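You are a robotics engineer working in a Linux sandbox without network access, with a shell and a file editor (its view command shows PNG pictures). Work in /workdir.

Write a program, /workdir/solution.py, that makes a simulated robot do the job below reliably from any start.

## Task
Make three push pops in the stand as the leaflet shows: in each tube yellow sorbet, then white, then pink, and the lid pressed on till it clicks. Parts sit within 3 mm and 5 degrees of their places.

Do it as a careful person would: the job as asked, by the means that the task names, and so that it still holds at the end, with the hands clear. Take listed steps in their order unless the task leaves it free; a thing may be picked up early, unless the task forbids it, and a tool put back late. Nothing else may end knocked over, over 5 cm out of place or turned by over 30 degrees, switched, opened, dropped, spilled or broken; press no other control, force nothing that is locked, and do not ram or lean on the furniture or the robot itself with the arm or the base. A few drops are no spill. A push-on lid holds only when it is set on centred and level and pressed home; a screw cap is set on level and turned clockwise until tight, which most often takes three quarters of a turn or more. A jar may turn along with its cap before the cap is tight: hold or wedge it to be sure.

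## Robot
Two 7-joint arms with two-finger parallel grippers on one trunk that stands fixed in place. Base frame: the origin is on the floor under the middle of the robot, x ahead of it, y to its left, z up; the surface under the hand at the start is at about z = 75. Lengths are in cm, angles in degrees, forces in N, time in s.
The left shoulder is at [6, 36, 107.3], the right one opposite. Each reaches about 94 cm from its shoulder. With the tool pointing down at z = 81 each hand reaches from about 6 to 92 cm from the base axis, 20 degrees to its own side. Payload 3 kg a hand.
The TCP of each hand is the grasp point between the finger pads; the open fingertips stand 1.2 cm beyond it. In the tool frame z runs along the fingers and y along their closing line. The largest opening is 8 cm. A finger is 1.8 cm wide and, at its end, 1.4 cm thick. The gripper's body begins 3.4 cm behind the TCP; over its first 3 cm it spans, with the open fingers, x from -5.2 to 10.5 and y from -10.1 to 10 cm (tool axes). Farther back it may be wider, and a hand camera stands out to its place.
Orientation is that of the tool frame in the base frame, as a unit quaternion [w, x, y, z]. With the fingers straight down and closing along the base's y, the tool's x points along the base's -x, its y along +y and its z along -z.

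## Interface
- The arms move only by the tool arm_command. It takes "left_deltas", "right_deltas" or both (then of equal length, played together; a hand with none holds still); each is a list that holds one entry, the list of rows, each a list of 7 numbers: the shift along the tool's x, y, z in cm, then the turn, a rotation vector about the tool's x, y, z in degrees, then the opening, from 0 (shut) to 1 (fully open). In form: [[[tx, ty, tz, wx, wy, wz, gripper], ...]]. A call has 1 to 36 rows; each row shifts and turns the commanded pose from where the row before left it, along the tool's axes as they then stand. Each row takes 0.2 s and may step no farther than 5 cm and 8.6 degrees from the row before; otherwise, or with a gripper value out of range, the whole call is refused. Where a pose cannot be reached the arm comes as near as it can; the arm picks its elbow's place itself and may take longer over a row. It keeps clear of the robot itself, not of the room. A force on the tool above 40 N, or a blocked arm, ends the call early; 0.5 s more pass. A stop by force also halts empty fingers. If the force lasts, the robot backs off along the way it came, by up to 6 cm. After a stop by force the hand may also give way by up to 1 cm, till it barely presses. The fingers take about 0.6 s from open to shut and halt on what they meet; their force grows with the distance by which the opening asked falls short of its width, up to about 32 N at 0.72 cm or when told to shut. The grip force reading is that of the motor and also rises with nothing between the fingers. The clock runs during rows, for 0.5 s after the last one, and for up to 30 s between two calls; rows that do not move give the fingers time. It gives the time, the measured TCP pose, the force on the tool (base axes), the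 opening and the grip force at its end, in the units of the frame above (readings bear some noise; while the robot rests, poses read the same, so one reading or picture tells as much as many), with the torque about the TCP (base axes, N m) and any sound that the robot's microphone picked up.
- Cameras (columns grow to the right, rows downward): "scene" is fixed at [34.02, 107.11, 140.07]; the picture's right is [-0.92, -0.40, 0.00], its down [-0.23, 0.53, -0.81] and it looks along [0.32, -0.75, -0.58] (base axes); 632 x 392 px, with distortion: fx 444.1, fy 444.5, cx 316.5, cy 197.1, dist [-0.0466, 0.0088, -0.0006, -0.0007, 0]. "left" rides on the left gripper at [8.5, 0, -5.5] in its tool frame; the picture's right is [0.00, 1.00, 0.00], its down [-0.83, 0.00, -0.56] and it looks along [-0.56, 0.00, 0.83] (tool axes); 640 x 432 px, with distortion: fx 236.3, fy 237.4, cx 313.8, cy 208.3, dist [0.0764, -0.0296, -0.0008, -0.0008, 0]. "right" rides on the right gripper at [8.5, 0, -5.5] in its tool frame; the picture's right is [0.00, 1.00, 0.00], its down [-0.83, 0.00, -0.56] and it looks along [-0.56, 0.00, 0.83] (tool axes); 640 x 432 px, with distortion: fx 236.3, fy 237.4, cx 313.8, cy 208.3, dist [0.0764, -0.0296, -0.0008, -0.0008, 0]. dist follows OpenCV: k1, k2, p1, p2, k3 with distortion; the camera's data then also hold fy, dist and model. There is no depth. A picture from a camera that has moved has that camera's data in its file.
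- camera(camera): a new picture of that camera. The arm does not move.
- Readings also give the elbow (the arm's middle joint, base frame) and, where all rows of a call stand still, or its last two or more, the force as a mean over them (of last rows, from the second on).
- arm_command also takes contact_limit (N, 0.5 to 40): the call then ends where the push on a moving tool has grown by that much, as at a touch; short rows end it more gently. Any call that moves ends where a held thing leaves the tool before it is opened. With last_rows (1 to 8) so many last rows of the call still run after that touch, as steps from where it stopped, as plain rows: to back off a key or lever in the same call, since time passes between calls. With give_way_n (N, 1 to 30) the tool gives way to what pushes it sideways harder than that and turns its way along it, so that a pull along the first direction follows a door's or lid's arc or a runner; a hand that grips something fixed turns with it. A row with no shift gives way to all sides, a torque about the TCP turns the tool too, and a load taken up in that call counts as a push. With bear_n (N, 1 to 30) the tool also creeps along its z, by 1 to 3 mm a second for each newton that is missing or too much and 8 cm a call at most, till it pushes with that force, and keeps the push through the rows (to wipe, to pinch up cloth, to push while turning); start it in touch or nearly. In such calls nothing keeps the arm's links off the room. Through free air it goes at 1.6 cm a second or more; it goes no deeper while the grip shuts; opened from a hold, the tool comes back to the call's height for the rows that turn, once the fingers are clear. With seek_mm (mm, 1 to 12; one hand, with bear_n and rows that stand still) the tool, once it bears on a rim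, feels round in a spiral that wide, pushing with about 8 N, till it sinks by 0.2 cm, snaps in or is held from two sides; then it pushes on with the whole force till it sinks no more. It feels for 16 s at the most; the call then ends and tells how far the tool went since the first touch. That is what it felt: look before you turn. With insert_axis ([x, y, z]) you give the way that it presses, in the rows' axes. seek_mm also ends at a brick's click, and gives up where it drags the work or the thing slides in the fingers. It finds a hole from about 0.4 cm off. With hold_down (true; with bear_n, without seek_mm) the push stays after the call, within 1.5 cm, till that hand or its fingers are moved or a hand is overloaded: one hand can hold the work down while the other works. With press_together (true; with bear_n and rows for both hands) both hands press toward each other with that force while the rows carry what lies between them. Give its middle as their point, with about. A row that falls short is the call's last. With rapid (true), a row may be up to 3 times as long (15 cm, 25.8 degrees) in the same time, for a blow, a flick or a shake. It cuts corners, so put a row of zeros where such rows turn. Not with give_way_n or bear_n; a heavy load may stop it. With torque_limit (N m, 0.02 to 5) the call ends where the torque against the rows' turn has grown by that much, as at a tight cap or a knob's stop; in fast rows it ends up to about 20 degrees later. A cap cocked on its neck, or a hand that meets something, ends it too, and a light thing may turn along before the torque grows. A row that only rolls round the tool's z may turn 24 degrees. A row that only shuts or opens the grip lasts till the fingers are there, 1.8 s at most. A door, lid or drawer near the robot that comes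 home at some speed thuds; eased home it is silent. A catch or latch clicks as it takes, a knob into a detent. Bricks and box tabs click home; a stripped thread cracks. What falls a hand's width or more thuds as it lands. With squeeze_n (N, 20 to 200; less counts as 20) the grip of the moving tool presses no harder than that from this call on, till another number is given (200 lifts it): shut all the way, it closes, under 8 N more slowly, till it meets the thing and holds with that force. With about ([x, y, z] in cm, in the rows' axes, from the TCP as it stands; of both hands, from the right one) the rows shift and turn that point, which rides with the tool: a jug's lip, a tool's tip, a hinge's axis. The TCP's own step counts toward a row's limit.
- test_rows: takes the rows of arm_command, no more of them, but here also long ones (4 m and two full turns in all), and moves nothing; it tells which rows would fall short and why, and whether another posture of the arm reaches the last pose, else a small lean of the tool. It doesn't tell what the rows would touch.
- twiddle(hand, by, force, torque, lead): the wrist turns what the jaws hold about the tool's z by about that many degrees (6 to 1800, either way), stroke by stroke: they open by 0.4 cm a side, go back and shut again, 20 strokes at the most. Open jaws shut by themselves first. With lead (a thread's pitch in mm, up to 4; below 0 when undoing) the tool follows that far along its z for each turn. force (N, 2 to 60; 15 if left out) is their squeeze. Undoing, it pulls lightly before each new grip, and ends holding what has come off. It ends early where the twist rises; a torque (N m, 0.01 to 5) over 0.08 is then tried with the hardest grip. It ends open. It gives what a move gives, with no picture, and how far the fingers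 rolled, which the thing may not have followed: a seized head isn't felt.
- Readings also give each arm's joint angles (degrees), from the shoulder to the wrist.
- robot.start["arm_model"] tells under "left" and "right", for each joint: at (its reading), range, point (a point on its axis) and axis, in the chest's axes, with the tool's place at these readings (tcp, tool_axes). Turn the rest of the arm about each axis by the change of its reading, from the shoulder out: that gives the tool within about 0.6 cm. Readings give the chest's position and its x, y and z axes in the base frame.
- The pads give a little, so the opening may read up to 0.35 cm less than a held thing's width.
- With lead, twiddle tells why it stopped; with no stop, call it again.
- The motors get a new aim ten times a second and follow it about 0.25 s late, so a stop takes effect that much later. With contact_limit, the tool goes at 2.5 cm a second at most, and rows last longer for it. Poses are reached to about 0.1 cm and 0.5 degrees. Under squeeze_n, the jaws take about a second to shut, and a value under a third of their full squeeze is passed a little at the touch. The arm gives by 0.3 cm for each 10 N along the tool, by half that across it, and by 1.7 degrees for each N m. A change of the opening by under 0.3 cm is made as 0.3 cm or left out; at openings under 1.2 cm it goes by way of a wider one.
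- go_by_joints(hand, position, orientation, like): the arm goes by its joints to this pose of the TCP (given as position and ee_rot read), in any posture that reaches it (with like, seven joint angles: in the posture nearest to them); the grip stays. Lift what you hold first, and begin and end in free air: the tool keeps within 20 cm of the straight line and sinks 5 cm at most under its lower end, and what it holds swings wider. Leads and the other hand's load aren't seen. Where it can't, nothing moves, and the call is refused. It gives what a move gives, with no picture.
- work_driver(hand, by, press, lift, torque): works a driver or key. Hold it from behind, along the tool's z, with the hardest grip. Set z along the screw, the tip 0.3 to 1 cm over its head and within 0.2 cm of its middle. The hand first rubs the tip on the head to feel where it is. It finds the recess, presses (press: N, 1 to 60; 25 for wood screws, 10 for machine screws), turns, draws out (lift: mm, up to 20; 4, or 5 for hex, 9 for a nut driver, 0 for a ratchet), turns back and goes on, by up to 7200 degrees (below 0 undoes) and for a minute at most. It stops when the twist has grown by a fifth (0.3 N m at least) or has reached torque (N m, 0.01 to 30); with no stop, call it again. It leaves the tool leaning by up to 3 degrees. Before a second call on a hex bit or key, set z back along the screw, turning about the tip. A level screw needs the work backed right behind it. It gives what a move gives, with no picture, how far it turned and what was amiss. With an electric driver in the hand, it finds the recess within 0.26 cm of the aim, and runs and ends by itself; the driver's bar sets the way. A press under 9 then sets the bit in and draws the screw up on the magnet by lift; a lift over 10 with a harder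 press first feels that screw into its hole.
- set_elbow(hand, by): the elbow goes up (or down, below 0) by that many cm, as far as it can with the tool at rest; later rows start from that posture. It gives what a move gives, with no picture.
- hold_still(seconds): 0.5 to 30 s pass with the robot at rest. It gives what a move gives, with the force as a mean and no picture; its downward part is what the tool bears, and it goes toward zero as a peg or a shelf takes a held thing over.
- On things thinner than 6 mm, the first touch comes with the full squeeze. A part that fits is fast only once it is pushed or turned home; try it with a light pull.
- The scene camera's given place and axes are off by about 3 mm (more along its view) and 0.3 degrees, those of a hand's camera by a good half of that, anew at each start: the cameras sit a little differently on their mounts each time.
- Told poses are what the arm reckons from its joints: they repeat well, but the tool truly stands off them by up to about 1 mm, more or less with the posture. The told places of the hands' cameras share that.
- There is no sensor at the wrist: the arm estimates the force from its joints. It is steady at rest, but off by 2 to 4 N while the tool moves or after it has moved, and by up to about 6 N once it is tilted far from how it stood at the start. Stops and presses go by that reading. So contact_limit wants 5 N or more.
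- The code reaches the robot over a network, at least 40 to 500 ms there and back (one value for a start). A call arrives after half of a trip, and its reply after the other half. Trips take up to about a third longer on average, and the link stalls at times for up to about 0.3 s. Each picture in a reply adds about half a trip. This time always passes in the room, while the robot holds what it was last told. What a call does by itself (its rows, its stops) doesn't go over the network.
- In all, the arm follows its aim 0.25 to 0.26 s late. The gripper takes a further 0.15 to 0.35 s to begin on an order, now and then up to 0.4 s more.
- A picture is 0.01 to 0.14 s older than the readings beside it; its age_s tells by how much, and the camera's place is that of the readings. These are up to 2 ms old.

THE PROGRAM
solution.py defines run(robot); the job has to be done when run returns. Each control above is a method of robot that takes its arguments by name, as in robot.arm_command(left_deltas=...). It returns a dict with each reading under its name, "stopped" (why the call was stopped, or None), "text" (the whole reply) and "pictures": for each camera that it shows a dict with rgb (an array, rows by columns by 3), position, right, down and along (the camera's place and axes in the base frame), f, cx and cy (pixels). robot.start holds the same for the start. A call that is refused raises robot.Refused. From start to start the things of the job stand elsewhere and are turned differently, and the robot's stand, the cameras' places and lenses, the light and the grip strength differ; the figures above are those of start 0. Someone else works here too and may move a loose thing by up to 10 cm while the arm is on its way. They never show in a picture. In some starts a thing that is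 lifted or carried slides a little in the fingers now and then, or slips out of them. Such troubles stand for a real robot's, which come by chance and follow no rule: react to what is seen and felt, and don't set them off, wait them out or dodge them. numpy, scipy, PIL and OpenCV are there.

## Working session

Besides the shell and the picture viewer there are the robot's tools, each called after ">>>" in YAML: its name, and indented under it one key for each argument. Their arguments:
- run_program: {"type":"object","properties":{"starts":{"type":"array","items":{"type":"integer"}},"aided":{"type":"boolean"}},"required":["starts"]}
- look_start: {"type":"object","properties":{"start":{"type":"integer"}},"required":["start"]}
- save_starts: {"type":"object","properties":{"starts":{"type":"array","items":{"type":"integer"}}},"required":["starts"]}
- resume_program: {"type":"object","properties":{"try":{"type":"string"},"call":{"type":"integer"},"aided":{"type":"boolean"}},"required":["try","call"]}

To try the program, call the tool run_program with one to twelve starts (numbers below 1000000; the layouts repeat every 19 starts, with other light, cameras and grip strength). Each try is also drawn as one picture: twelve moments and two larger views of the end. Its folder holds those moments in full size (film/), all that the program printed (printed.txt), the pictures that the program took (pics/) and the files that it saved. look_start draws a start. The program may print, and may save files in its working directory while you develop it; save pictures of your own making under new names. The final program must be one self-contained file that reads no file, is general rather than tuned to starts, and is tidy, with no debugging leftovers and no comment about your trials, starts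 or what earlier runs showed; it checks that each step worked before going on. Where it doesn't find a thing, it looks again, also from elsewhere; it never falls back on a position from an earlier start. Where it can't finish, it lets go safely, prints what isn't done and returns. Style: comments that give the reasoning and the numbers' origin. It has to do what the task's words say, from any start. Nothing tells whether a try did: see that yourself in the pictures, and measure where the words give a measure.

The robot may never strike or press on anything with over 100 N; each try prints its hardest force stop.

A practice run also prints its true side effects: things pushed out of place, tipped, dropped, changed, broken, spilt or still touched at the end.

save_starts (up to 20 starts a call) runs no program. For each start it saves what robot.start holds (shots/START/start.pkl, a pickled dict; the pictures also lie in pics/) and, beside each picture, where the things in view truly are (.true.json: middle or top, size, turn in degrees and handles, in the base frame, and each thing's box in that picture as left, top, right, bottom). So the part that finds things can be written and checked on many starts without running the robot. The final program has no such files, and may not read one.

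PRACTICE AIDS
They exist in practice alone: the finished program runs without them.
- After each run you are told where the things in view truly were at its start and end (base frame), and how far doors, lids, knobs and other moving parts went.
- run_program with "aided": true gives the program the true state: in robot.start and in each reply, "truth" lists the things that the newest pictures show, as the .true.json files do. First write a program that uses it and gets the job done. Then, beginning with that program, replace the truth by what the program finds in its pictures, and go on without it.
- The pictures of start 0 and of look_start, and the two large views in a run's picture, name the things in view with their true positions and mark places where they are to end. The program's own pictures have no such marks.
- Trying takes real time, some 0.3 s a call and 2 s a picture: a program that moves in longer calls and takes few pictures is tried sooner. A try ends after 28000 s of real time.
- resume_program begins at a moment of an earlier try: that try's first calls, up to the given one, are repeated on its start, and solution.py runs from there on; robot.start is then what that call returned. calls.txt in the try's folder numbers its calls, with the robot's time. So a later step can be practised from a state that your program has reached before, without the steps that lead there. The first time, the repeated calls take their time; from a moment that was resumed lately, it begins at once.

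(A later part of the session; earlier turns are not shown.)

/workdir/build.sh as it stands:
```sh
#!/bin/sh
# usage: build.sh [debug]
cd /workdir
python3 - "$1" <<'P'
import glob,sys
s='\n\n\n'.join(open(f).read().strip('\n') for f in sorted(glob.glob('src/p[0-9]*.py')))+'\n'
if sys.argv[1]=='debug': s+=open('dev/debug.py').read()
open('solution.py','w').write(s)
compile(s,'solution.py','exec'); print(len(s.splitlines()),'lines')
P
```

```bash
cd /workdir && cat dev/dry.py dev/why.py && ./build.sh debug && cd dev && timeout 500 python3 why.py 8 2>&1 | tail -20
```

```text
"""Kinematic dry run with perception replaced by the truth."""
import sys,pickle,os,time,numpy as np
sys.path.insert(0,'/workdir'); from truth import truth
os.makedirs('/tmp/dry',exist_ok=True); LEAF=pickle.load(open('/workdir/dev/leaf.pkl','rb')); os.chdir('/tmp/dry')
exec(compile(open('/workdir/solution.py').read(),'solution.py','exec'))
class Fake:
    class Refused(Exception): pass
    def __init__(s,n):
        s.start=pickle.load(open(f'/workdir/shots/{n}/start.pkl','rb')); s.st=dict(s.start); s.calls=0
    def arm_command(s,**kw):
        s.calls+=1; st=s.st=dict(s.st)
        for h in ('left','right'):
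            for rows in kw.get(h+'_deltas',[]):
                assert 1<=len(rows)<=36
                q=st[h+'_ee_rot']; R=Rotation.from_quat([*q[1:],q[0]]).as_matrix(); p=np.array(st[h+'_position'])
                for r in rows:
                    assert np.linalg.norm(r[:3])<=5 and np.linalg.norm(r[3:6])<=8.6,r
                    p=p+R@r[:3]; R=R@turn(r[3:6],1); st['time']+=max(.2,np.linalg.norm(r[:3])/2.5*('contact_limit' in kw))
                q=Rotation.from_matrix(R).as_quat(); st[h+'_ee_rot']=[q[3],*q[:3]]; st[h+'_position']=p; st[h+'_gripper_width']=r[6]*8 or 5.2; st['time']+=.8
        return st
    def test_rows(s,**kw): return {}
    def camera(s,camera): return dict(pictures={camera:s.start['pictures'][camera]})
KEY={"tube":"pop tube","yellow sorbet":"passion","white sorbet":"coconut","pink sorbet":"raspberry","lid":"lid"}
def survey(self):
    room=self.room; st=[t for t in T if 'stand' in t['name']][0]
    if room.stand: raise SystemExit('second survey')
    room.stand=Stand(at_height(st['centre'],STAND_TOP),st['yaw'])
    for k in KINDS:
        for t in T:
            if KEY[k.name] in t['name']:
                c=np.array(t['centre']); a=heading(t['yaw']+90)
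                room.loose.append(Part(k,c-.3*a,a) if k is TUBE else Part(k,at_height(c,k.rests_at),UP))
    room.leaflet=Leaflet(*LEAF[N%19]) if N%19 in LEAF else Leaflet(np.array([max(82,max(p.origin[0] for p in room.loose if abs(p.origin[1]-st['centre'][1])<22)+5),st['centre'][1],75.]),0)
    plan=Plan([58,36],60,TABLE,.5); P=plan.points.reshape(-1,3); ok=(room.distance(P+UP)>2.5)&(P[:,0]>33)&(P[:,1]<86)&(P[:,1]>-15)
    room.bare=plan,ndimage.distance_transform_edt(ok.reshape(plan.points.shape[:2]))*plan.step
Job.survey=survey; Job.sight=lambda s,a,p:None; Job.check_load=lambda s,a,v:None; Job.sight_stand=lambda s,a:None
measure_hole=lambda v,c:c
Job.check_pop=lambda s,a,i:None
_ch=Room.choose
def choose(s,arm,options,opening,spare=None):
    w,p=_ch(s,arm,options,opening,spare); who=sys._getframe(2).f_code.co_name
    if who in('take','come_over','regrasp_tube','hand_over'):
        g=p[-1] if who!='regrasp_tube' else p[2]
        OUT.append('%s%s%.0f/%.0f%s'%(arm.side[0]*(arm.side=='right'),{'take':'T','come_over':'>','regrasp_tube':'R(%.0f,%.0f)'%tuple(g.position[:2]),'hand_over':'H'}[who],g.yaw-arm.azimuth(g.position),g.lean,('r%.0f'%g.roll if g.roll else '')+('!%.1f'%c if (c:=s.clearance(arm,[p[0],*between(p,2,12)],opening,spare))<.8 else '')))
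    return w,p
Room.choose=choose
_p=print
for N in map(int,sys.argv[1:]):
    T=truth(N); OUT=[]; r=Fake(N); t0=time.time()
    print=lambda *a,**k: OUT.append('['+' '.join(map(str,a))+']') if not str(a[0]).startswith(('  lid','cpu')) else None
    try: run(r)
    except SystemExit as e: OUT.append(str(e))
    _p(N,'t %.0f calls %d cpu %.0f'%(r.st['time'],r.calls,time.time()-t0),*[o for o in OUT if not (o[0] in 'T>' and o.endswith('/0') and abs(float(o[1:].split('/')[0]))<50)])
import sys
src=open('/workdir/dev/dry.py').read()
a=src.index('_p=print')
exec(src[:a])
_ch2=Room.choose
def choose2(s,arm,options,opening,spare=None):
    try: return _ch(s,arm,options,opening,spare)
    except Mishap:
        rows=[]
        for cost,poses in options:
            f=arm.unwound(poses[0]); poses=[Pose(p.position,p.yaw+f.yaw-poses[0].yaw,p.lean) for p in poses]
            sl=min(arm.slack(p) for p in poses)
            if sl>-3:
                c=s.clearance(arm,[poses[0],*between(poses,2,12)],opening,spare)
                rows.append((min(sl,c),'tw %.0f lean %.0f slack %.1f clear %.1f route %s'%(poses[0].yaw-arm.azimuth(poses[0].position),poses[-1].lean,sl,c,bool(s.route(arm,poses[0])))))
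        _print(N,arm.side,sys._getframe(1).f_code.co_name,sys._getframe(2).f_code.co_name,len(options),options and options[0][1][-1].position,'from',arm.pose); [_print('    ',r) for _,r in sorted(rows)[::-1][:5]]
        raise SystemExit
Room.choose=choose2
for N in map(int,sys.argv[1:]):
    T=truth(N); OUT=[]; r=Fake(N); print=lambda *a,**k:None
    try: run(r)
    except SystemExit: pass
1438 lines
8 left fetch add 216 [87.2 -4.4 76.5] from Pose(position=array([55.4, 26. , 94.7]), yaw=np.float64(-27.000000000000007), lean=np.float64(-1.5303013523133152e-14), roll=np.float64(0.0))
     tw -184 lean -38 slack -1.9 clear -1.0 route True
     tw -199 lean -38 slack -2.2 clear -1.0 route True
     tw -153 lean -38 slack -2.6 clear -1.2 route False
     tw -169 lean -38 slack -2.0 clear -2.9 route True
     tw -4 lean 30 slack -3.0 clear -3.5 route False
```

View /workdir/view/map.png

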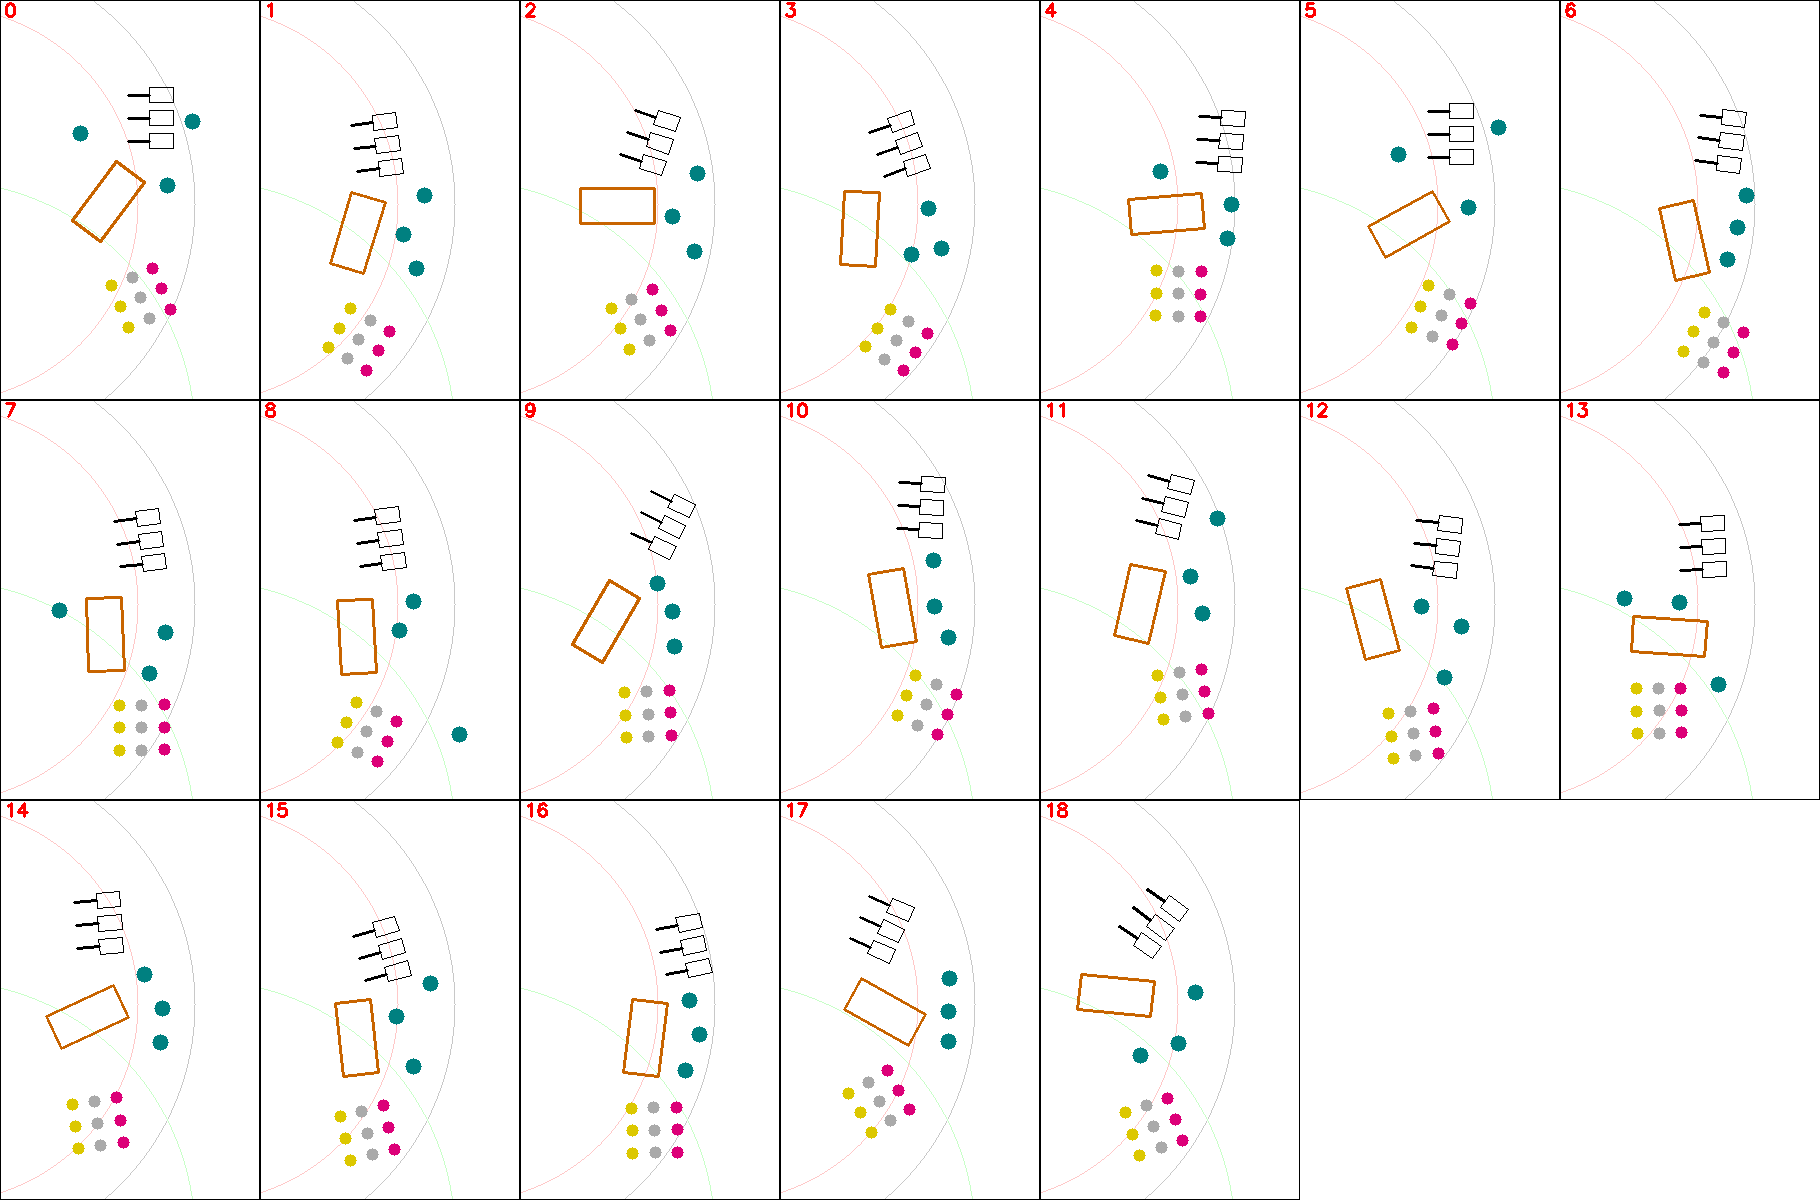

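>>> run_program:
  starts: [1,2]
  aided: true

```text
start 1: the program ran to its end; ended at 429 s after 337 calls; force stops 0; side effects: none; picture: runs/019_start1/film.png
truly, at the start (base frame, cm): push pop stand middle [55.5, 27.2, 78.9], turned -107.0 degrees; push pop tube middle [60.6, 61.6, 78.0], turned -83.0 degrees; passion fruit sorbet round middle [53.4, 3.5, 76.5], turned -120.0 degrees; coconut sorbet round middle [59.4, -0.1, 76.5], turned -120.0 degrees; raspberry sorbet round middle [65.5, -3.6, 76.5], turned -120.0 degrees; push pop tube middle [61.5, 54.4, 78.0], turned -83.0 degrees; passion fruit sorbet round middle [49.9, -2.6, 76.5], turned -120.0 degrees; coconut sorbet round middle [55.9, -6.1, 76.5], turned -120.0 degrees; raspberry sorbet round middle [61.9, -9.6, 76.5], turned -120.0 degrees; push pop tube middle [62.5, 47.3, 78.0], turned -83.0 degrees; passion fruit sorbet round middle [46.3, -8.6, 76.5], turned -120.0 degrees; coconut sorbet round middle [52.4, -12.1, 76.5], turned -120.0 degrees; raspberry sorbet round middle [58.4, -15.7, 76.5], turned -120.0 degrees; push pop lid middle [76.4, 38.8, 75.7], turned 4.0 degrees; push pop lid middle [69.8, 26.6, 75.7], turned -114.0 degrees; push pop lid middle [73.8, 16.1, 75.7], turned 109.0 degrees
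truly, at the end (base frame, cm): push pop stand middle [55.5, 27.2, 78.9], turned -107.0 degrees; push pop tube middle [57.7, 34.4, 83.1], turned -150.0 degrees; passion fruit sorbet round middle [53.1, 20.2, 84.4], turned -93.0 degrees; coconut sorbet round middle [59.4, -0.1, 76.5], turned -120.0 degrees; raspberry sorbet round middle [65.5, -3.6, 76.5], turned -120.0 degrees; push pop tube middle [55.5, 27.1, 83.1], turned -126.0 degrees; passion fruit sorbet round middle [55.5, 27.2, 84.4], turned -93.0 degrees; coconut sorbet round middle [55.9, -6.1, 76.5], turned -120.0 degrees; raspberry sorbet round middle [61.9, -9.6, 76.5], turned -120.0 degrees; push pop tube middle [53.2, 20.1, 83.1], turned -142.0 degrees; passion fruit sorbet round middle [52.5, -2.2, 76.5], turned -123.0 degrees; coconut sorbet round middle [52.4, -12.1, 76.5], turned -120.0 degrees; raspberry sorbet round middle [58.4, -15.7, 76.5], turned -120.0 degrees; push pop lid middle [76.4, 38.8, 75.7], turned 4.0 degrees; push pop lid middle [69.8, 26.6, 75.7], turned -114.0 degrees; push pop lid middle [73.8, 16.1, 75.7], turned 109.0 degrees
yellow sorbet for place 3: the yellow sorbet is not in the fingers
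yellow sorbet for place 3: the yellow sorbet is not where it was
yellow sorbet for place 3: the yellow sorbet is not in the fingers
yellow sorbet for place 3: the yellow sorbet is not in the fingers
yellow sorbet for place 3: the yellow sorbet is not in the fingers
yellow sorbet for place 3: the yellow sorbet is not in the fingers
Not done: the yellow sorbet could not be put in place 3
cpu 88 pics 91

start 2: the program ran to its end; ended at 453 s after 359 calls; force stops 0; side effects: none; picture: runs/019_start2/film.png
truly, at the start (base frame, cm): push pop stand middle [55.5, 35.7, 78.9], turned 0.0 degrees; push pop tube middle [67.7, 63.2, 78.0], turned -108.0 degrees; passion fruit sorbet round middle [53.5, 3.6, 76.5], turned -66.0 degrees; coconut sorbet round middle [59.9, 6.5, 76.5], turned -66.0 degrees; raspberry sorbet round middle [66.3, 9.4, 76.5], turned -66.0 degrees; push pop tube middle [65.4, 56.3, 78.0], turned -108.0 degrees; passion fruit sorbet round middle [56.3, -2.8, 76.5], turned -66.0 degrees; coconut sorbet round middle [62.7, 0.1, 76.5], turned -66.0 degrees; raspberry sorbet round middle [69.1, 3.0, 76.5], turned -66.0 degrees; push pop tube middle [63.2, 49.5, 78.0], turned -108.0 degrees; passion fruit sorbet round middle [59.2, -9.1, 76.5], turned -66.0 degrees; coconut sorbet round middle [65.6, -6.3, 76.5], turned -66.0 degrees; raspberry sorbet round middle [72.0, -3.4, 76.5], turned -66.0 degrees; push pop lid middle [72.6, 32.3, 75.7], turned 42.0 degrees; push pop lid middle [80.4, 45.9, 75.7], turned -100.0 degrees; push pop lid middle [79.4, 21.5, 75.7], turned -51.0 degrees
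truly, at the end (base frame, cm): push pop stand middle [55.5, 35.7, 78.9], turned 0.0 degrees; push pop tube middle [63.0, 35.6, 83.1], turned 177.0 degrees; passion fruit sorbet round middle [48.0, 35.5, 84.4], turned -124.0 degrees; coconut sorbet round middle [59.7, 6.1, 76.5], turned -64.0 degrees; raspberry sorbet round middle [66.3, 9.4, 76.5], turned -66.0 degrees; push pop tube middle [48.0, 35.7, 83.1], turned -169.0 degrees; passion fruit sorbet round middle [55.5, 35.7, 84.4], turned -111.0 degrees; coconut sorbet round middle [62.7, 0.1, 76.5], turned -66.0 degrees; raspberry sorbet round middle [69.1, 3.0, 76.5], turned -66.0 degrees; push pop tube middle [55.5, 35.7, 83.1], turned 131.0 degrees; passion fruit sorbet round middle [63.0, 35.8, 84.4], turned -114.0 degrees; coconut sorbet round middle [65.6, -6.3, 76.5], turned -66.0 degrees; raspberry sorbet round middle [72.0, -3.4, 76.5], turned -66.0 degrees; push pop lid middle [72.6, 32.3, 75.7], turned 42.0 degrees; push pop lid middle [80.4, 45.9, 75.7], turned -100.0 degrees; push pop lid middle [79.4, 21.5, 75.7], turned -51.0 degrees
white sorbet for place 1: the white sorbet is not in the fingers
white sorbet for place 1: the white sorbet is not in the fingers
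white sorbet for place 1: the white sorbet is not in the fingers
white sorbet for place 1: the white sorbet is not in the fingers
white sorbet for place 1: the white sorbet is not in the fingers
white sorbet for place 1: the white sorbet is not in the fingers
Not done: the white sorbet could not be put in place 1
cpu 88 pics 99
```

```bash
cd /workdir && sed -n '/ADD tube 0/,/ADD tube 1/p' runs/019_start1/log.txt | cut -c1-200; sed -n '/ADD yellow sorbet 0/,$p' runs/019_start1/log.txt | grep -v -E "survey<|^ *[0-9.]+      (tube|yellow|white|pink|lid)" | cut -c1-200 | head -90
```

```text
  28.0 === ADD tube 0
  39.2   play set_opening<take<fetch 1 [55.42, 27.11, 96.78] F [-0.9, 1.2, -1.7] w 5.79 0.0  
  41.7 LOOK 9 sight<take<fetch [65.92 47.82 85.25] yaw 9 lean 0 j 1 29 -13 114 10 38 -9
  41.7    sight tube [62.16 47.18 78.03] d [-0.11  0.03  0.29] s 0.76 err [-0.04 -0.08  0.03] tilt 90
  44.6 LOOK 10 sight<take<fetch [65.84 47.73 82.47] yaw 7 lean 0 j 0 32 -12 114 11 35 -11
  44.6    sight tube [62.17 47.17 78.1 ] d [ 0.01 -0.02  0.07] s 0.67 err [-0.03 -0.09  0.1 ] tilt 90
  49.0   play feel<take<fetch 8 [65.84, 47.74, 78.61] F [-1.9, 2.4, 1.1] w 5.79 0.0  
  50.7   play set_opening<close_on<take 1 [65.83, 47.73, 78.61] F [-2.1, 2.6, 1.0] w 4.68 33.2  
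  52.2 LOOK 11 take<fetch<add [65.83 47.71 85.64] yaw 8 lean 0 j 1 28 -12 114 9 38 -10
  52.2    held tube [ 3.65 -0.08  0.59] ax 91.3 d [-0.05 -0.08  0.09] s 0.49 err [ 0.11 -0.1   0.04] tilt 90
  56.1 LOOK 12 regrasp_tube<fetch<add [48.87 71.41 84.92] yaw 40 lean 0 j -16 24 -23 126 16 34 -11
  56.1    held tube [ 3.65 -0.02  0.73] ax 89.3 d [-0.06 -0.02  0.23] s 0.52 err [ 0.1  -0.04 -0.11] tilt 90
  59.4   play feel<lower_load<regrasp_tube 5 [48.77, 71.39, 78.09] F [-0.4, 0.1, -1.2] w 4.68 33.3  
  60.5   play set_opening<let_go<regrasp_tube 1 [48.77, 71.39, 78.08] F [-0.4, 0.2, -0.9] w 5.76 0.0  
  64.3   play set_opening<close_on<regrasp_tube 1 [50.28, 72.68, 77.5] F [0.1, 2.6, -0.1] w 4.71 32.8  
  66.1 LOOK 13 regrasp_tube<fetch<add [50.28 72.62 89.45] yaw 40 lean -48 j -27 51 -19 70 10 109 -7
  66.1    held tube [ 3.74 -0.08  4.3 ] ax 42.0 d [ 0.07 -0.08  0.01] s 0.58 err [ 0.05 -0.06  0.05] tilt 90
  75.2   play feel<put_tube<add 16 [53.26, 20.14, 96.37] F [-0.1, 1.6, 0.3] w 4.71 32.9  
  75.2 LOOK 14 put_tube<add<make_pops [53.26 20.14 96.37] yaw -62 lean 42 j 39 -4 -23 146 78 29 -115
  75.2    held tube [ 3.75 -0.08  4.29] ax 42.0 d [ 0.01  0.   -0.  ] s 0.61 err [-0.06  0.02 -0.03] tilt 1
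  75.2    hole [53.18 20.05 82.8 ] ('d', array([-0.04,  0.05]), array([-0.13,  0.02]))
  80.6   play feel<put_tube<add 16 [53.21, 20.27, 88.54] F [1.5, 0.9, 2.2] w 4.71 32.9 stopped in row 16 (left hand): the force on the tool changed 
  81.8   play set_opening<let_go<put_tube 1 [53.21, 20.27, 88.54] F [1.4, 1.1, 1.8] w 5.79 0.1  
  83.1 LOOK 15 check_pop<add<make_pops [53.21 20.19 95.55] yaw -63 lean 42 j 38 -3 -22 146 80 29 -117
  83.1 === ADD tube 1
 171.3 === ADD yellow sorbet 0
 173.1   play set_opening<take<fetch 1 [57.8, 34.31, 95.29] F [1.3, 0.9, -1.5] w 5.49 0.1  
 176.5 LOOK 30 sight<take<fetch [53.31  3.37 84.48] yaw -45 lean 0 j 157 -46 -120 118 -55 50 24
 176.5    sight yellow sorbet [53.32  3.42 75.42] d [ 0.01 -0.02  0.06] s 0.87 err [-0.08 -0.08 -0.  ] tilt 0
 177.8 LOOK 31 sight<take<fetch [53.28  3.33 80.02] yaw -45 lean 0 j 157 -55 -120 116 -65 52 29
 177.8    sight yellow sorbet [53.35  3.4  75.44] d [ 0.03 -0.02  0.02] s 0.83 err [-0.05 -0.1   0.02] tilt 0
 179.7   play feel<take<fetch 5 [53.37, 3.36, 77.57] F [-0.6, 0.5, 0.4] w 5.49 0.0  
 180.8   play set_opening<close_on<take 1 [53.38, 3.36, 77.56] F [-0.2, 0.5, 0.4] w 4.11 1.3  
 182.4 LOOK 32 take<fetch<add [53.4   3.35 84.53] yaw -45 lean 0 j 152 -54 -113 117 -64 57 28
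 182.4    held yellow sorbet [ 0.07 -0.01  2.14] ax -0.1 d [ 0.02 -0.01  0.02] s 0.93 err [-0.05 -0.1   0.07] tilt 0
 185.2 LOOK 33 sight_stand<put_round<add [53.3  19.92 95.77] yaw -17 lean -0 j 112 -42 -90 132 -50 60 36
 185.2    held yellow sorbet [0.02 0.06 2.14] ax -0.2 d [-0.05  0.07  0.01] s 0.90 err [-0.   -0.11  0.  ] tilt 0
 185.2    stand [55.46 27.19] 72.6 s 0.87 ('err', array([-0.04, -0.01]))
 186.4 LOOK 34 sight_stand<put_round<add [53.23 19.91 92.84] yaw -17 lean -0 j 116 -42 -95 133 -53 57 37
 186.4    held yellow sorbet [-0.01  0.    2.14] ax -0.3 d [-0.03 -0.06 -0.  ] s 0.98 err [ 0.03 -0.09 -0.03] tilt 0
 186.4    stand [55.48 27.15] 72.6 s 0.83 ('err', array([-0.02, -0.05]))
 187.6   play go<put_round<add 1 [53.26, 19.93, 92.6] F [-0.5, -0.1, -0.2] w 4.11 0.9  
 189.0   play feel<put_round<add 4 [53.27, 19.89, 91.47] F [-0.5, 2.5, -0.3] w 4.11 0.6  
 190.1   play set_opening<let_go<put_round 1 [53.27, 19.9, 91.48] F [-0.4, 2.6, 0.1] w 5.61 0.1  
 191.5 LOOK 35 check_pop<add<make_pops [53.24 20.02 96.51] yaw -17 lean -0 j 112 -42 -88 132 -49 61 36
 192.6 LOOK 36 check_pop<add<make_pops [58.95 18.15 98.12] yaw -17 lean 0 j 124 -42 -96 119 -47 65 32
 192.6 === ADD yellow sorbet 1
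 195.1 LOOK 37 sight<take<fetch [49.73 -2.74 84.36] yaw -45 lean 0 j 161 -55 -114 115 -62 57 34
 195.1    sight yellow sorbet [49.77 -2.67 75.4 ] d [0.04 0.04 0.08] s 0.91 err [-0.13 -0.07 -0.02] tilt 0
 196.4 LOOK 38 sight<take<fetch [49.77 -2.79 79.98] yaw -45 lean 0 j 162 -61 -116 113 -70 57 37
 196.4    sight yellow sorbet [49.8  -2.65 75.4 ] d [0.03 0.01 0.  ] s 0.92 err [-0.1  -0.05 -0.02] tilt 0
 198.1   play feel<take<fetch 5 [49.81, -2.72, 77.48] F [-0.7, -0.3, 0.2] w 5.61 0.1  
 199.1   play set_opening<close_on<take 1 [49.82, -2.68, 77.47] F [-0.6, 0.6, 0.4] w 4.14 1.2  
 200.6 LOOK 39 take<fetch<add [49.81 -2.68 84.51] yaw -45 lean 0 j 158 -59 -110 115 -68 61 36
 200.6    held yellow sorbet [0.06 0.01 2.07] ax 0.1 d [0.02 0.01 0.  ] s 0.96 err [-0.02 -0.03  0.02] tilt 0
 204.7 LOOK 40 sight_stand<put_round<add [55.57 27.1  95.7 ] yaw -17 lean 0 j 105 -52 -88 130 -58 68 32
 204.7    held yellow sorbet [-0.02 -0.01  2.04] ax -0.2 d [-0.08 -0.02 -0.03] s 0.88 err [ 0.08 -0.11  0.03] tilt 0
 204.7    stand [55.51 27.14] 72.5 s 0.82 ('err', array([ 0.01, -0.06]))
 206.0 LOOK 41 sight_stand<put_round<add [55.57 27.11 92.72] yaw -17 lean -0 j 107 -52 -93 131 -61 64 33
 206.0    held yellow sorbet [ 0.04 -0.01  2.05] ax -0.0 d [ 0.06 -0.    0.01] s 0.96 err [ 0.03 -0.08  0.05] tilt 0
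 206.0    stand [55.49 27.14] 72.6 s 0.83 ('err', array([-0.01, -0.06]))
 207.1   play go<put_round<add 1 [55.57, 27.12, 92.46] F [0.0, -0.1, -0.4] w 4.14 1.3  
 208.4   play feel<put_round<add 4 [55.57, 27.11, 91.44] F [-0.2, 0.7, 1.3] w 4.14 0.6  
 209.6   play set_opening<let_go<put_round 1 [55.57, 27.11, 91.44] F [0.5, 0.5, -0.2] w 5.55 0.1  
 211.0 LOOK 42 check_pop<add<make_pops [55.58 27.17 96.39] yaw -17 lean -0 j 105 -52 -87 130 -58 68 32
 212.0 LOOK 43 check_pop<add<make_pops [61.23 25.32 98.14] yaw -17 lean 0 j 116 -52 -92 117 -56 72 29
 212.0 === ADD yellow sorbet 2
 215.6 LOOK 44 sight<take<fetch [46.26 -8.79 84.28] yaw -45 lean 0 j 164 -71 -104 110 -76 71 44
 215.6    sight yellow sorbet [46.25 -8.71 75.39] d [0.06 0.05 0.08] s 0.87 err [-0.05 -0.11 -0.04] tilt 0
 216.8 LOOK 45 sight<take<fetch [46.29 -8.76 79.93] yaw -45 lean 0 j 164 -80 -104 109 -85 73 46
 216.8    sight yellow sorbet [46.28 -8.68 75.44] d [0.02 0.02 0.05] s 0.88 err [-0.02 -0.08  0.01] tilt 0
 218.5   play feel<take<fetch 5 [46.32, -8.73, 77.47] F [0.5, 0.4, 0.1] w 5.55 0.1  
 224.1   play set_opening<close_on<take 1 [46.32, -8.73, 77.47] F [0.2, 0.4, 0.3] w 4.17 0.1  
 225.7 LOOK 46 take<fetch<add [46.3  -8.64 84.46] yaw -45 lean 0 j 162 -80 -98 110 -84 79 45
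 225.7    held yellow sorbet [-0.09  0.12  3.68] ax 28.0 d [-0.16  0.12  1.65] s 0.38 err [ 0.51 -0.39  5.23] tilt 0
 225.7 PRINT yellow sorbet for place 3: the yellow sorbet is not in the fingers
 228.5   play set_opening<recover<add 1 [46.25, -8.65, 88.49] F [0.2, 1.0, -1.9] w 7.95 0.1  
 244.1    stand [55.45 27.2 ] 72.6 s 0.89 ('err', array([-0.05, -0.  ]))
 244.1    stand [57.7  34.33] 72.5 s 0.59 ('err', array([2.2 , 7.13]))
 244.1    stand [53.19 20.  ] 72.6 s 0.52 ('err', array([-2.31, -7.2 ]))
 244.1    stand [63.39 44.66] 75.2 s 0.28 ('err', array([ 7.89, 17.46]))
 244.1 SURVEY Stand(centre=array([55.45, 27.2 , 82.8 ]), yaw=np.float64(72.592402133539), support=0.8874428420805923) Leaflet(foot=array([82.45, 27.2 , 75.  ]), yaw=np.float64(-4.0)) mount [ 0.08  0.0
 254.6   play set_opening<take<fetch 1 [52.12, 25.0, 105.83] F [-0.7, 0.4, -1.3] w 5.55 0.1  
 257.7 LOOK 53 sight<take<fetch [46.24 -8.65 84.24] yaw -45 lean 0 j 161 -84 -96 110 -86 82 46
 257.7    sight yellow sorbet [46.26 -8.65 75.45] d [0.05 0.04 0.16] s 0.86 err [-0.04 -0.05  0.02] tilt 0
 259.0 LOOK 54 sight<take<fetch [46.36 -8.61 79.9 ] yaw -45 lean 0 j 162 -86 -101 109 -89 78 46
 259.0 PRINT yellow sorbet for place 3: the yellow sorbet is not where it was
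 261.4   play set_opening<recover<add 1 [46.33, -8.59, 83.91] F [-0.4, 0.8, -1.8] w 7.95 0.1  
 280.1    stand [55.39 27.13] 72.6 s 0.88 ('err', array([-0.11, -0.07]))
 280.1    stand [53.24 19.98] 72.4 s 0.57 ('err', array([-2.26, -7.22]))
 280.1    stand [57.61 34.24] 72.8 s 0.64 ('err', array([2.11, 7.04]))
 280.1    stand [63.22 49.89] 97.4 s 0.24 ('err', array([ 7.72, 22.69]))
 280.1 SURVEY Stand(centre=array([55.39, 27.13, 82.8 ]), yaw=np.float64(72.60062889186781), support=0.8809369270634636) Leaflet(foot=array([82.39, 27.13, 75.  ]), yaw=np.float64(-4.0)) mount [ 0.08  0
 292.2   play set_opening<take<fetch 1 [44.08, 42.99, 105.84] F [0.7, 0.4, -0.9] w 5.55 0.1  
 295.9 LOOK 61 sight<take<fetch [51.98 -2.75 84.36] yaw -45 lean 0 j 154 -83 -96 110 -86 82 38
 295.9    sight yellow sorbet [52.05 -2.68 75.45] d [0.06 0.05 0.05] s 0.92 err [-0.05 -0.08  0.02] tilt 0
 297.4 LOOK 62 sight<take<fetch [52.16 -2.66 79.95] yaw -45 lean 0 j 154 -85 -101 109 -89 78 38
 297.4    sight yellow sorbet [52.08 -2.69 75.44] d [ 0.03 -0.01 -0.  ] s 0.89 err [-0.02 -0.09  0.02] tilt 0
 299.3   play feel<take<fetch 6 [52.12, -2.7, 77.42] F [-2.1, 0.4, -2.2] w 5.55 0.0  
 300.2   play set_opening<close_on<take 1 [52.11, -2.7, 77.41] F [-1.9, 0.3, -1.9] w 4.14 0.0  
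 301.8 LOOK 63 take<fetch<add [52.12 -2.66 84.4 ] yaw -45 lean 0 j 154 -79 -99 110 -83 78 37
 301.8    held yellow sorbet [ 0.18 -0.    2.1 ] ax 21.4 d [ 0.15 -0.    0.13] s 0.39 err [ 0.17 -0.22  6.8 ] tilt 0
 301.8 PRINT yellow sorbet for place 3: the yellow sorbet is not in the fingers
 304.4   play set_opening<recover<add 1 [52.1, -2.69, 88.43] F [0.4, 1.0, -2.1] w 7.95 0.1  
 323.4    stand [55.48 27.18] 72.4 s 0.91 ('err', array([-0.02, -0.02]))
 323.4    stand [53.19 20.01] 72.3 s 0.58 ('err', array([-2.31, -7.19]))
 323.4    stand [55.48 27.18] 72.4 s 0.91 ('err', array([-0.02, -0.02]))
 323.4    stand [62.17 45.4 ] 67.2 s 0.23 ('err', array([ 6.67, 18.2 ]))
 323.4 SURVEY Stand(centre=array([55.48, 27.18, 82.8 ]), yaw=np.float64(72.3695967123069), support=0.9128460657011658) Leaflet(foot=array([82.48, 27.68, 75.  ]), yaw=np.float64(-4.0)) mount [ 0.08  0.
 333.8   play set_opening<take<fetch 1 [48.13, 34.05, 105.81] F [-1.3, 0.3, -2.5] w 5.55 0.0  
 337.1 LOOK 70 sight<take<fetch [52.08 -2.72 84.24] yaw -45 lean 0 j 154 -83 -97 110 -85 81 38
 337.1    sight yellow sorbet [52.09 -2.68 75.45] d [-0.01  0.06  0.14] s 0.91 err [-0.01 -0.08  0.02] tilt 0
 338.4 LOOK 71 sight<take<fetch [52.14 -2.65 79.9 ] yaw -45 lean 0 j 154 -85 -101 109 -89 78 38
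 338.4    sight yellow sorbet [52.09 -2.69 75.44] d [ 0.   -0.01 -0.01] s 0.92 err [-0.01 -0.09  0.02] tilt 0
 340.3   play feel<take<fetch 6 [52.16, -2.61, 77.38] F [-1.1, 1.2, 1.2] w 5.55 0.1  
```

```bash
cd /workdir && ls runs; for r in runs/00[4-9]* runs/01[0-2]* runs/014* runs/015*; do echo "== $r $(wc -l < $r/printed.txt)"; done | tr '\n' ' '; ls runs/010*| head -30; grep -l -i "dent" -r runs --include=*.txt --include=*.json | head
```

```text
003_start0
004_start0
005_start0
006_start0
007_start0
008_start1
008_start13
008_start14
009_start1
009_start13
009_start14
010_start13
010_start14
011_start13
011_start14
012_start13
012_start14
013_start1
013_start13
013_start16
013_start18
013_start3
013_start4
013_start5
013_start6
013_start7
013_start8
014_start0
014_start1
015_start0
016_start0
016_start1
017_start1
018_start0
018_start1
018_start2
018_start6
019_start1
019_start2
== runs/004_start0 93 == runs/005_start0 148 == runs/006_start0 8 == runs/007_start0 77 == runs/008_start1 6 == runs/008_start13 6 == runs/008_start14 6 == runs/009_start1 6 == runs/009_start13 6 == runs/009_start14 6 == runs/010_start13 6 == runs/010_start14 6 == runs/011_start13 6 == runs/011_start14 6 == runs/012_start13 5 == runs/012_start14 5 == runs/014_start0 5993 == runs/014_start1 5993 == runs/015_start0 0 runs/010_start13:
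calls.txt
film
film.png
pics
printed.txt
solution.py

runs/010_start14:
calls.txt
film
film.png
pics
printed.txt
solution.py
```

```bash
cd /workdir && grep -h "close_on" runs/019_start*/log.txt | grep -v " w 4.[67]" | cut -c1-140; head -c 1500 dev/e7.py; echo ......; head -c 1800 dev/e8.py
```

```text
 180.8   play set_opening<close_on<take 1 [53.38, 3.36, 77.56] F [-0.2, 0.5, 0.4] w 4.11 1.3  
 199.1   play set_opening<close_on<take 1 [49.82, -2.68, 77.47] F [-0.6, 0.6, 0.4] w 4.14 1.2  
 224.1   play set_opening<close_on<take 1 [46.32, -8.73, 77.47] F [0.2, 0.4, 0.3] w 4.17 0.1  
 300.2   play set_opening<close_on<take 1 [52.11, -2.7, 77.41] F [-1.9, 0.3, -1.9] w 4.14 0.0  
 341.4   play set_opening<close_on<take 1 [52.15, -2.59, 77.35] F [-0.6, 1.4, 0.8] w 4.14 0.0  
 379.8   play set_opening<close_on<take 1 [52.29, -2.41, 77.28] F [0.4, 1.5, 0.0] w 4.14 0.0  
 421.0   play set_opening<close_on<take 1 [52.51, -2.33, 77.29] F [0.1, 0.2, 0.1] w 4.14 0.1  
 190.2   play set_opening<close_on<take 1 [53.72, 3.69, 77.66] F [-0.4, -0.1, 2.4] w 4.14 1.0  
 209.5   play set_opening<close_on<take 1 [56.34, -2.66, 77.56] F [-0.3, -1.4, 2.7] w 4.14 0.8  
 233.6   play set_opening<close_on<take 1 [59.16, -9.08, 77.57] F [-0.9, -0.7, 3.1] w 4.18 0.6  
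 252.5   play set_opening<close_on<take 1 [59.87, 6.63, 77.62] F [-1.0, 0.7, 2.8] w 4.18 0.0  
 289.0   play set_opening<close_on<take 1 [59.79, 6.67, 77.62] F [0.0, 0.6, 2.2] w 4.18 0.0  
 331.4   play set_opening<close_on<take 1 [59.68, 6.58, 77.49] F [0.6, -0.1, 1.7] w 4.18 0.1  
 372.0   play set_opening<close_on<take 1 [59.68, 6.43, 77.39] F [-0.1, 0.3, 2.2] w 4.18 0.0  
 406.8   play set_opening<close_on<take 1 [59.73, 6.37, 77.44] F [1.1, 0.0, 1.6] w 4.18 0.1  
 445.7   play set_opening<close_on<take 1 [59.67, 6.31, 77.49] F [1.7, 0.8, 1.5] w 4.18 0.1  
def run(robot):
    x=X(robot); L='left'
    T=robot.start['truth']
    x.move('right',[45,-25,105],ori(0))
    W=[t for t in T if 'passion' in t['name'] or 'rasp' in t['name']]
    Rr=ori(W[0]['yaw']+90)
    x.move(L,[*W[0]['centre'][:2],100],Rr,g=5.6/8)
    z=lambda w,dz=0:[0,0,dz,0,0,0,w/8]
    S={'A':lambda a:[[z(a)]],
       'B':lambda a:[[z(4.42)],[z(a)]],
       'C':lambda a:[[z(a,.03),z(a,-.03),z(a,.03),z(a,-.03)]],
       'D':lambda a:[[z(w,.03*(-1)**i) for i,w in enumerate([5.2,4.8,4.42,4.42,4.42,4.42,4.3,4.2,4.1,a,a,a])]]}
    for i,t in enumerate(W):
        p=t['centre'][:2]
        x.move(L,[*p,82],Rr); x.move(L,[*p,82],Rr); x.move(L,[*p,77.55],Rr,step=1)
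        out=[]
        for n in range(18):
            k='A'; aim=[3.9,3.85,3.8][(n+i)%3]
            for rows in S[k](aim): r=x.cmd(L,rows)
            out.append('%d %.2f/%.0f'%(round(aim*100-300),r['left_gripper_width'],r['left_grip_force']))
            x.cmd(L,[z(5.6)])
        print(t['name'][0],*out,sep='|')
        for k in range(3): x.move(L,[*p,82],Rr)
......
def run(robot):
    x=X(robot); L='left'
    T=robot.start['truth']
    x.move('right',[45,-25,105],ori(0))
    W=[t for t in T if 'passion' in t['name'] or 'rasp' in t['name']]
    Rr=ori(W[0]['yaw']+90)
    x.move(L,[*W[0]['centre'][:2],100],Rr,g=5.6/8)
    z=lambda w,dz=0:[0,0,dz,0,0,0,w/8]
    S={'A':lambda a:[[z(a)]],
       'B':lambda a:[[z(4.42)],[z(a)]],
       'C':lambda a:[[z(a,.03),z(a,-.03),z(a,.03),z(a,-.03)]],
       'D':lambda a:[[z(w,.03*(-1)**i) for i,w in enumerate([5.2,4.8,4.42,4.42,4.42,4.42,4.3,4.2,4.1,a,a,a])]]}
    for i,t in enumerate(W):
        p=t['centre'][:2]
        x.move(L,[*p,82],Rr); x.move(L,[*p,82],Rr); x.move(L,[*p,77.55],Rr,step=1)
        out=[]
        for n in range(18):
            k='A'; aim=[4.1,4.0,3.9][(n+i)%3]
            for rows in S[k](aim): r=x.cmd(L,rows,squeeze_n=20)
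            out.append('%d %.2f/%.0f'%(round(aim*100-300),r['left_gripper_width'],r['left_grip_force']))
            x.cmd(L,[z(5.6)])
            if r['left_grip_force']>14 or (aim<3.95 and r['left_grip_force']<1): break
        print(t['name'][0],*out,sep='|')
        for k in range(3): x.move(L,[*p,82],Rr)
```

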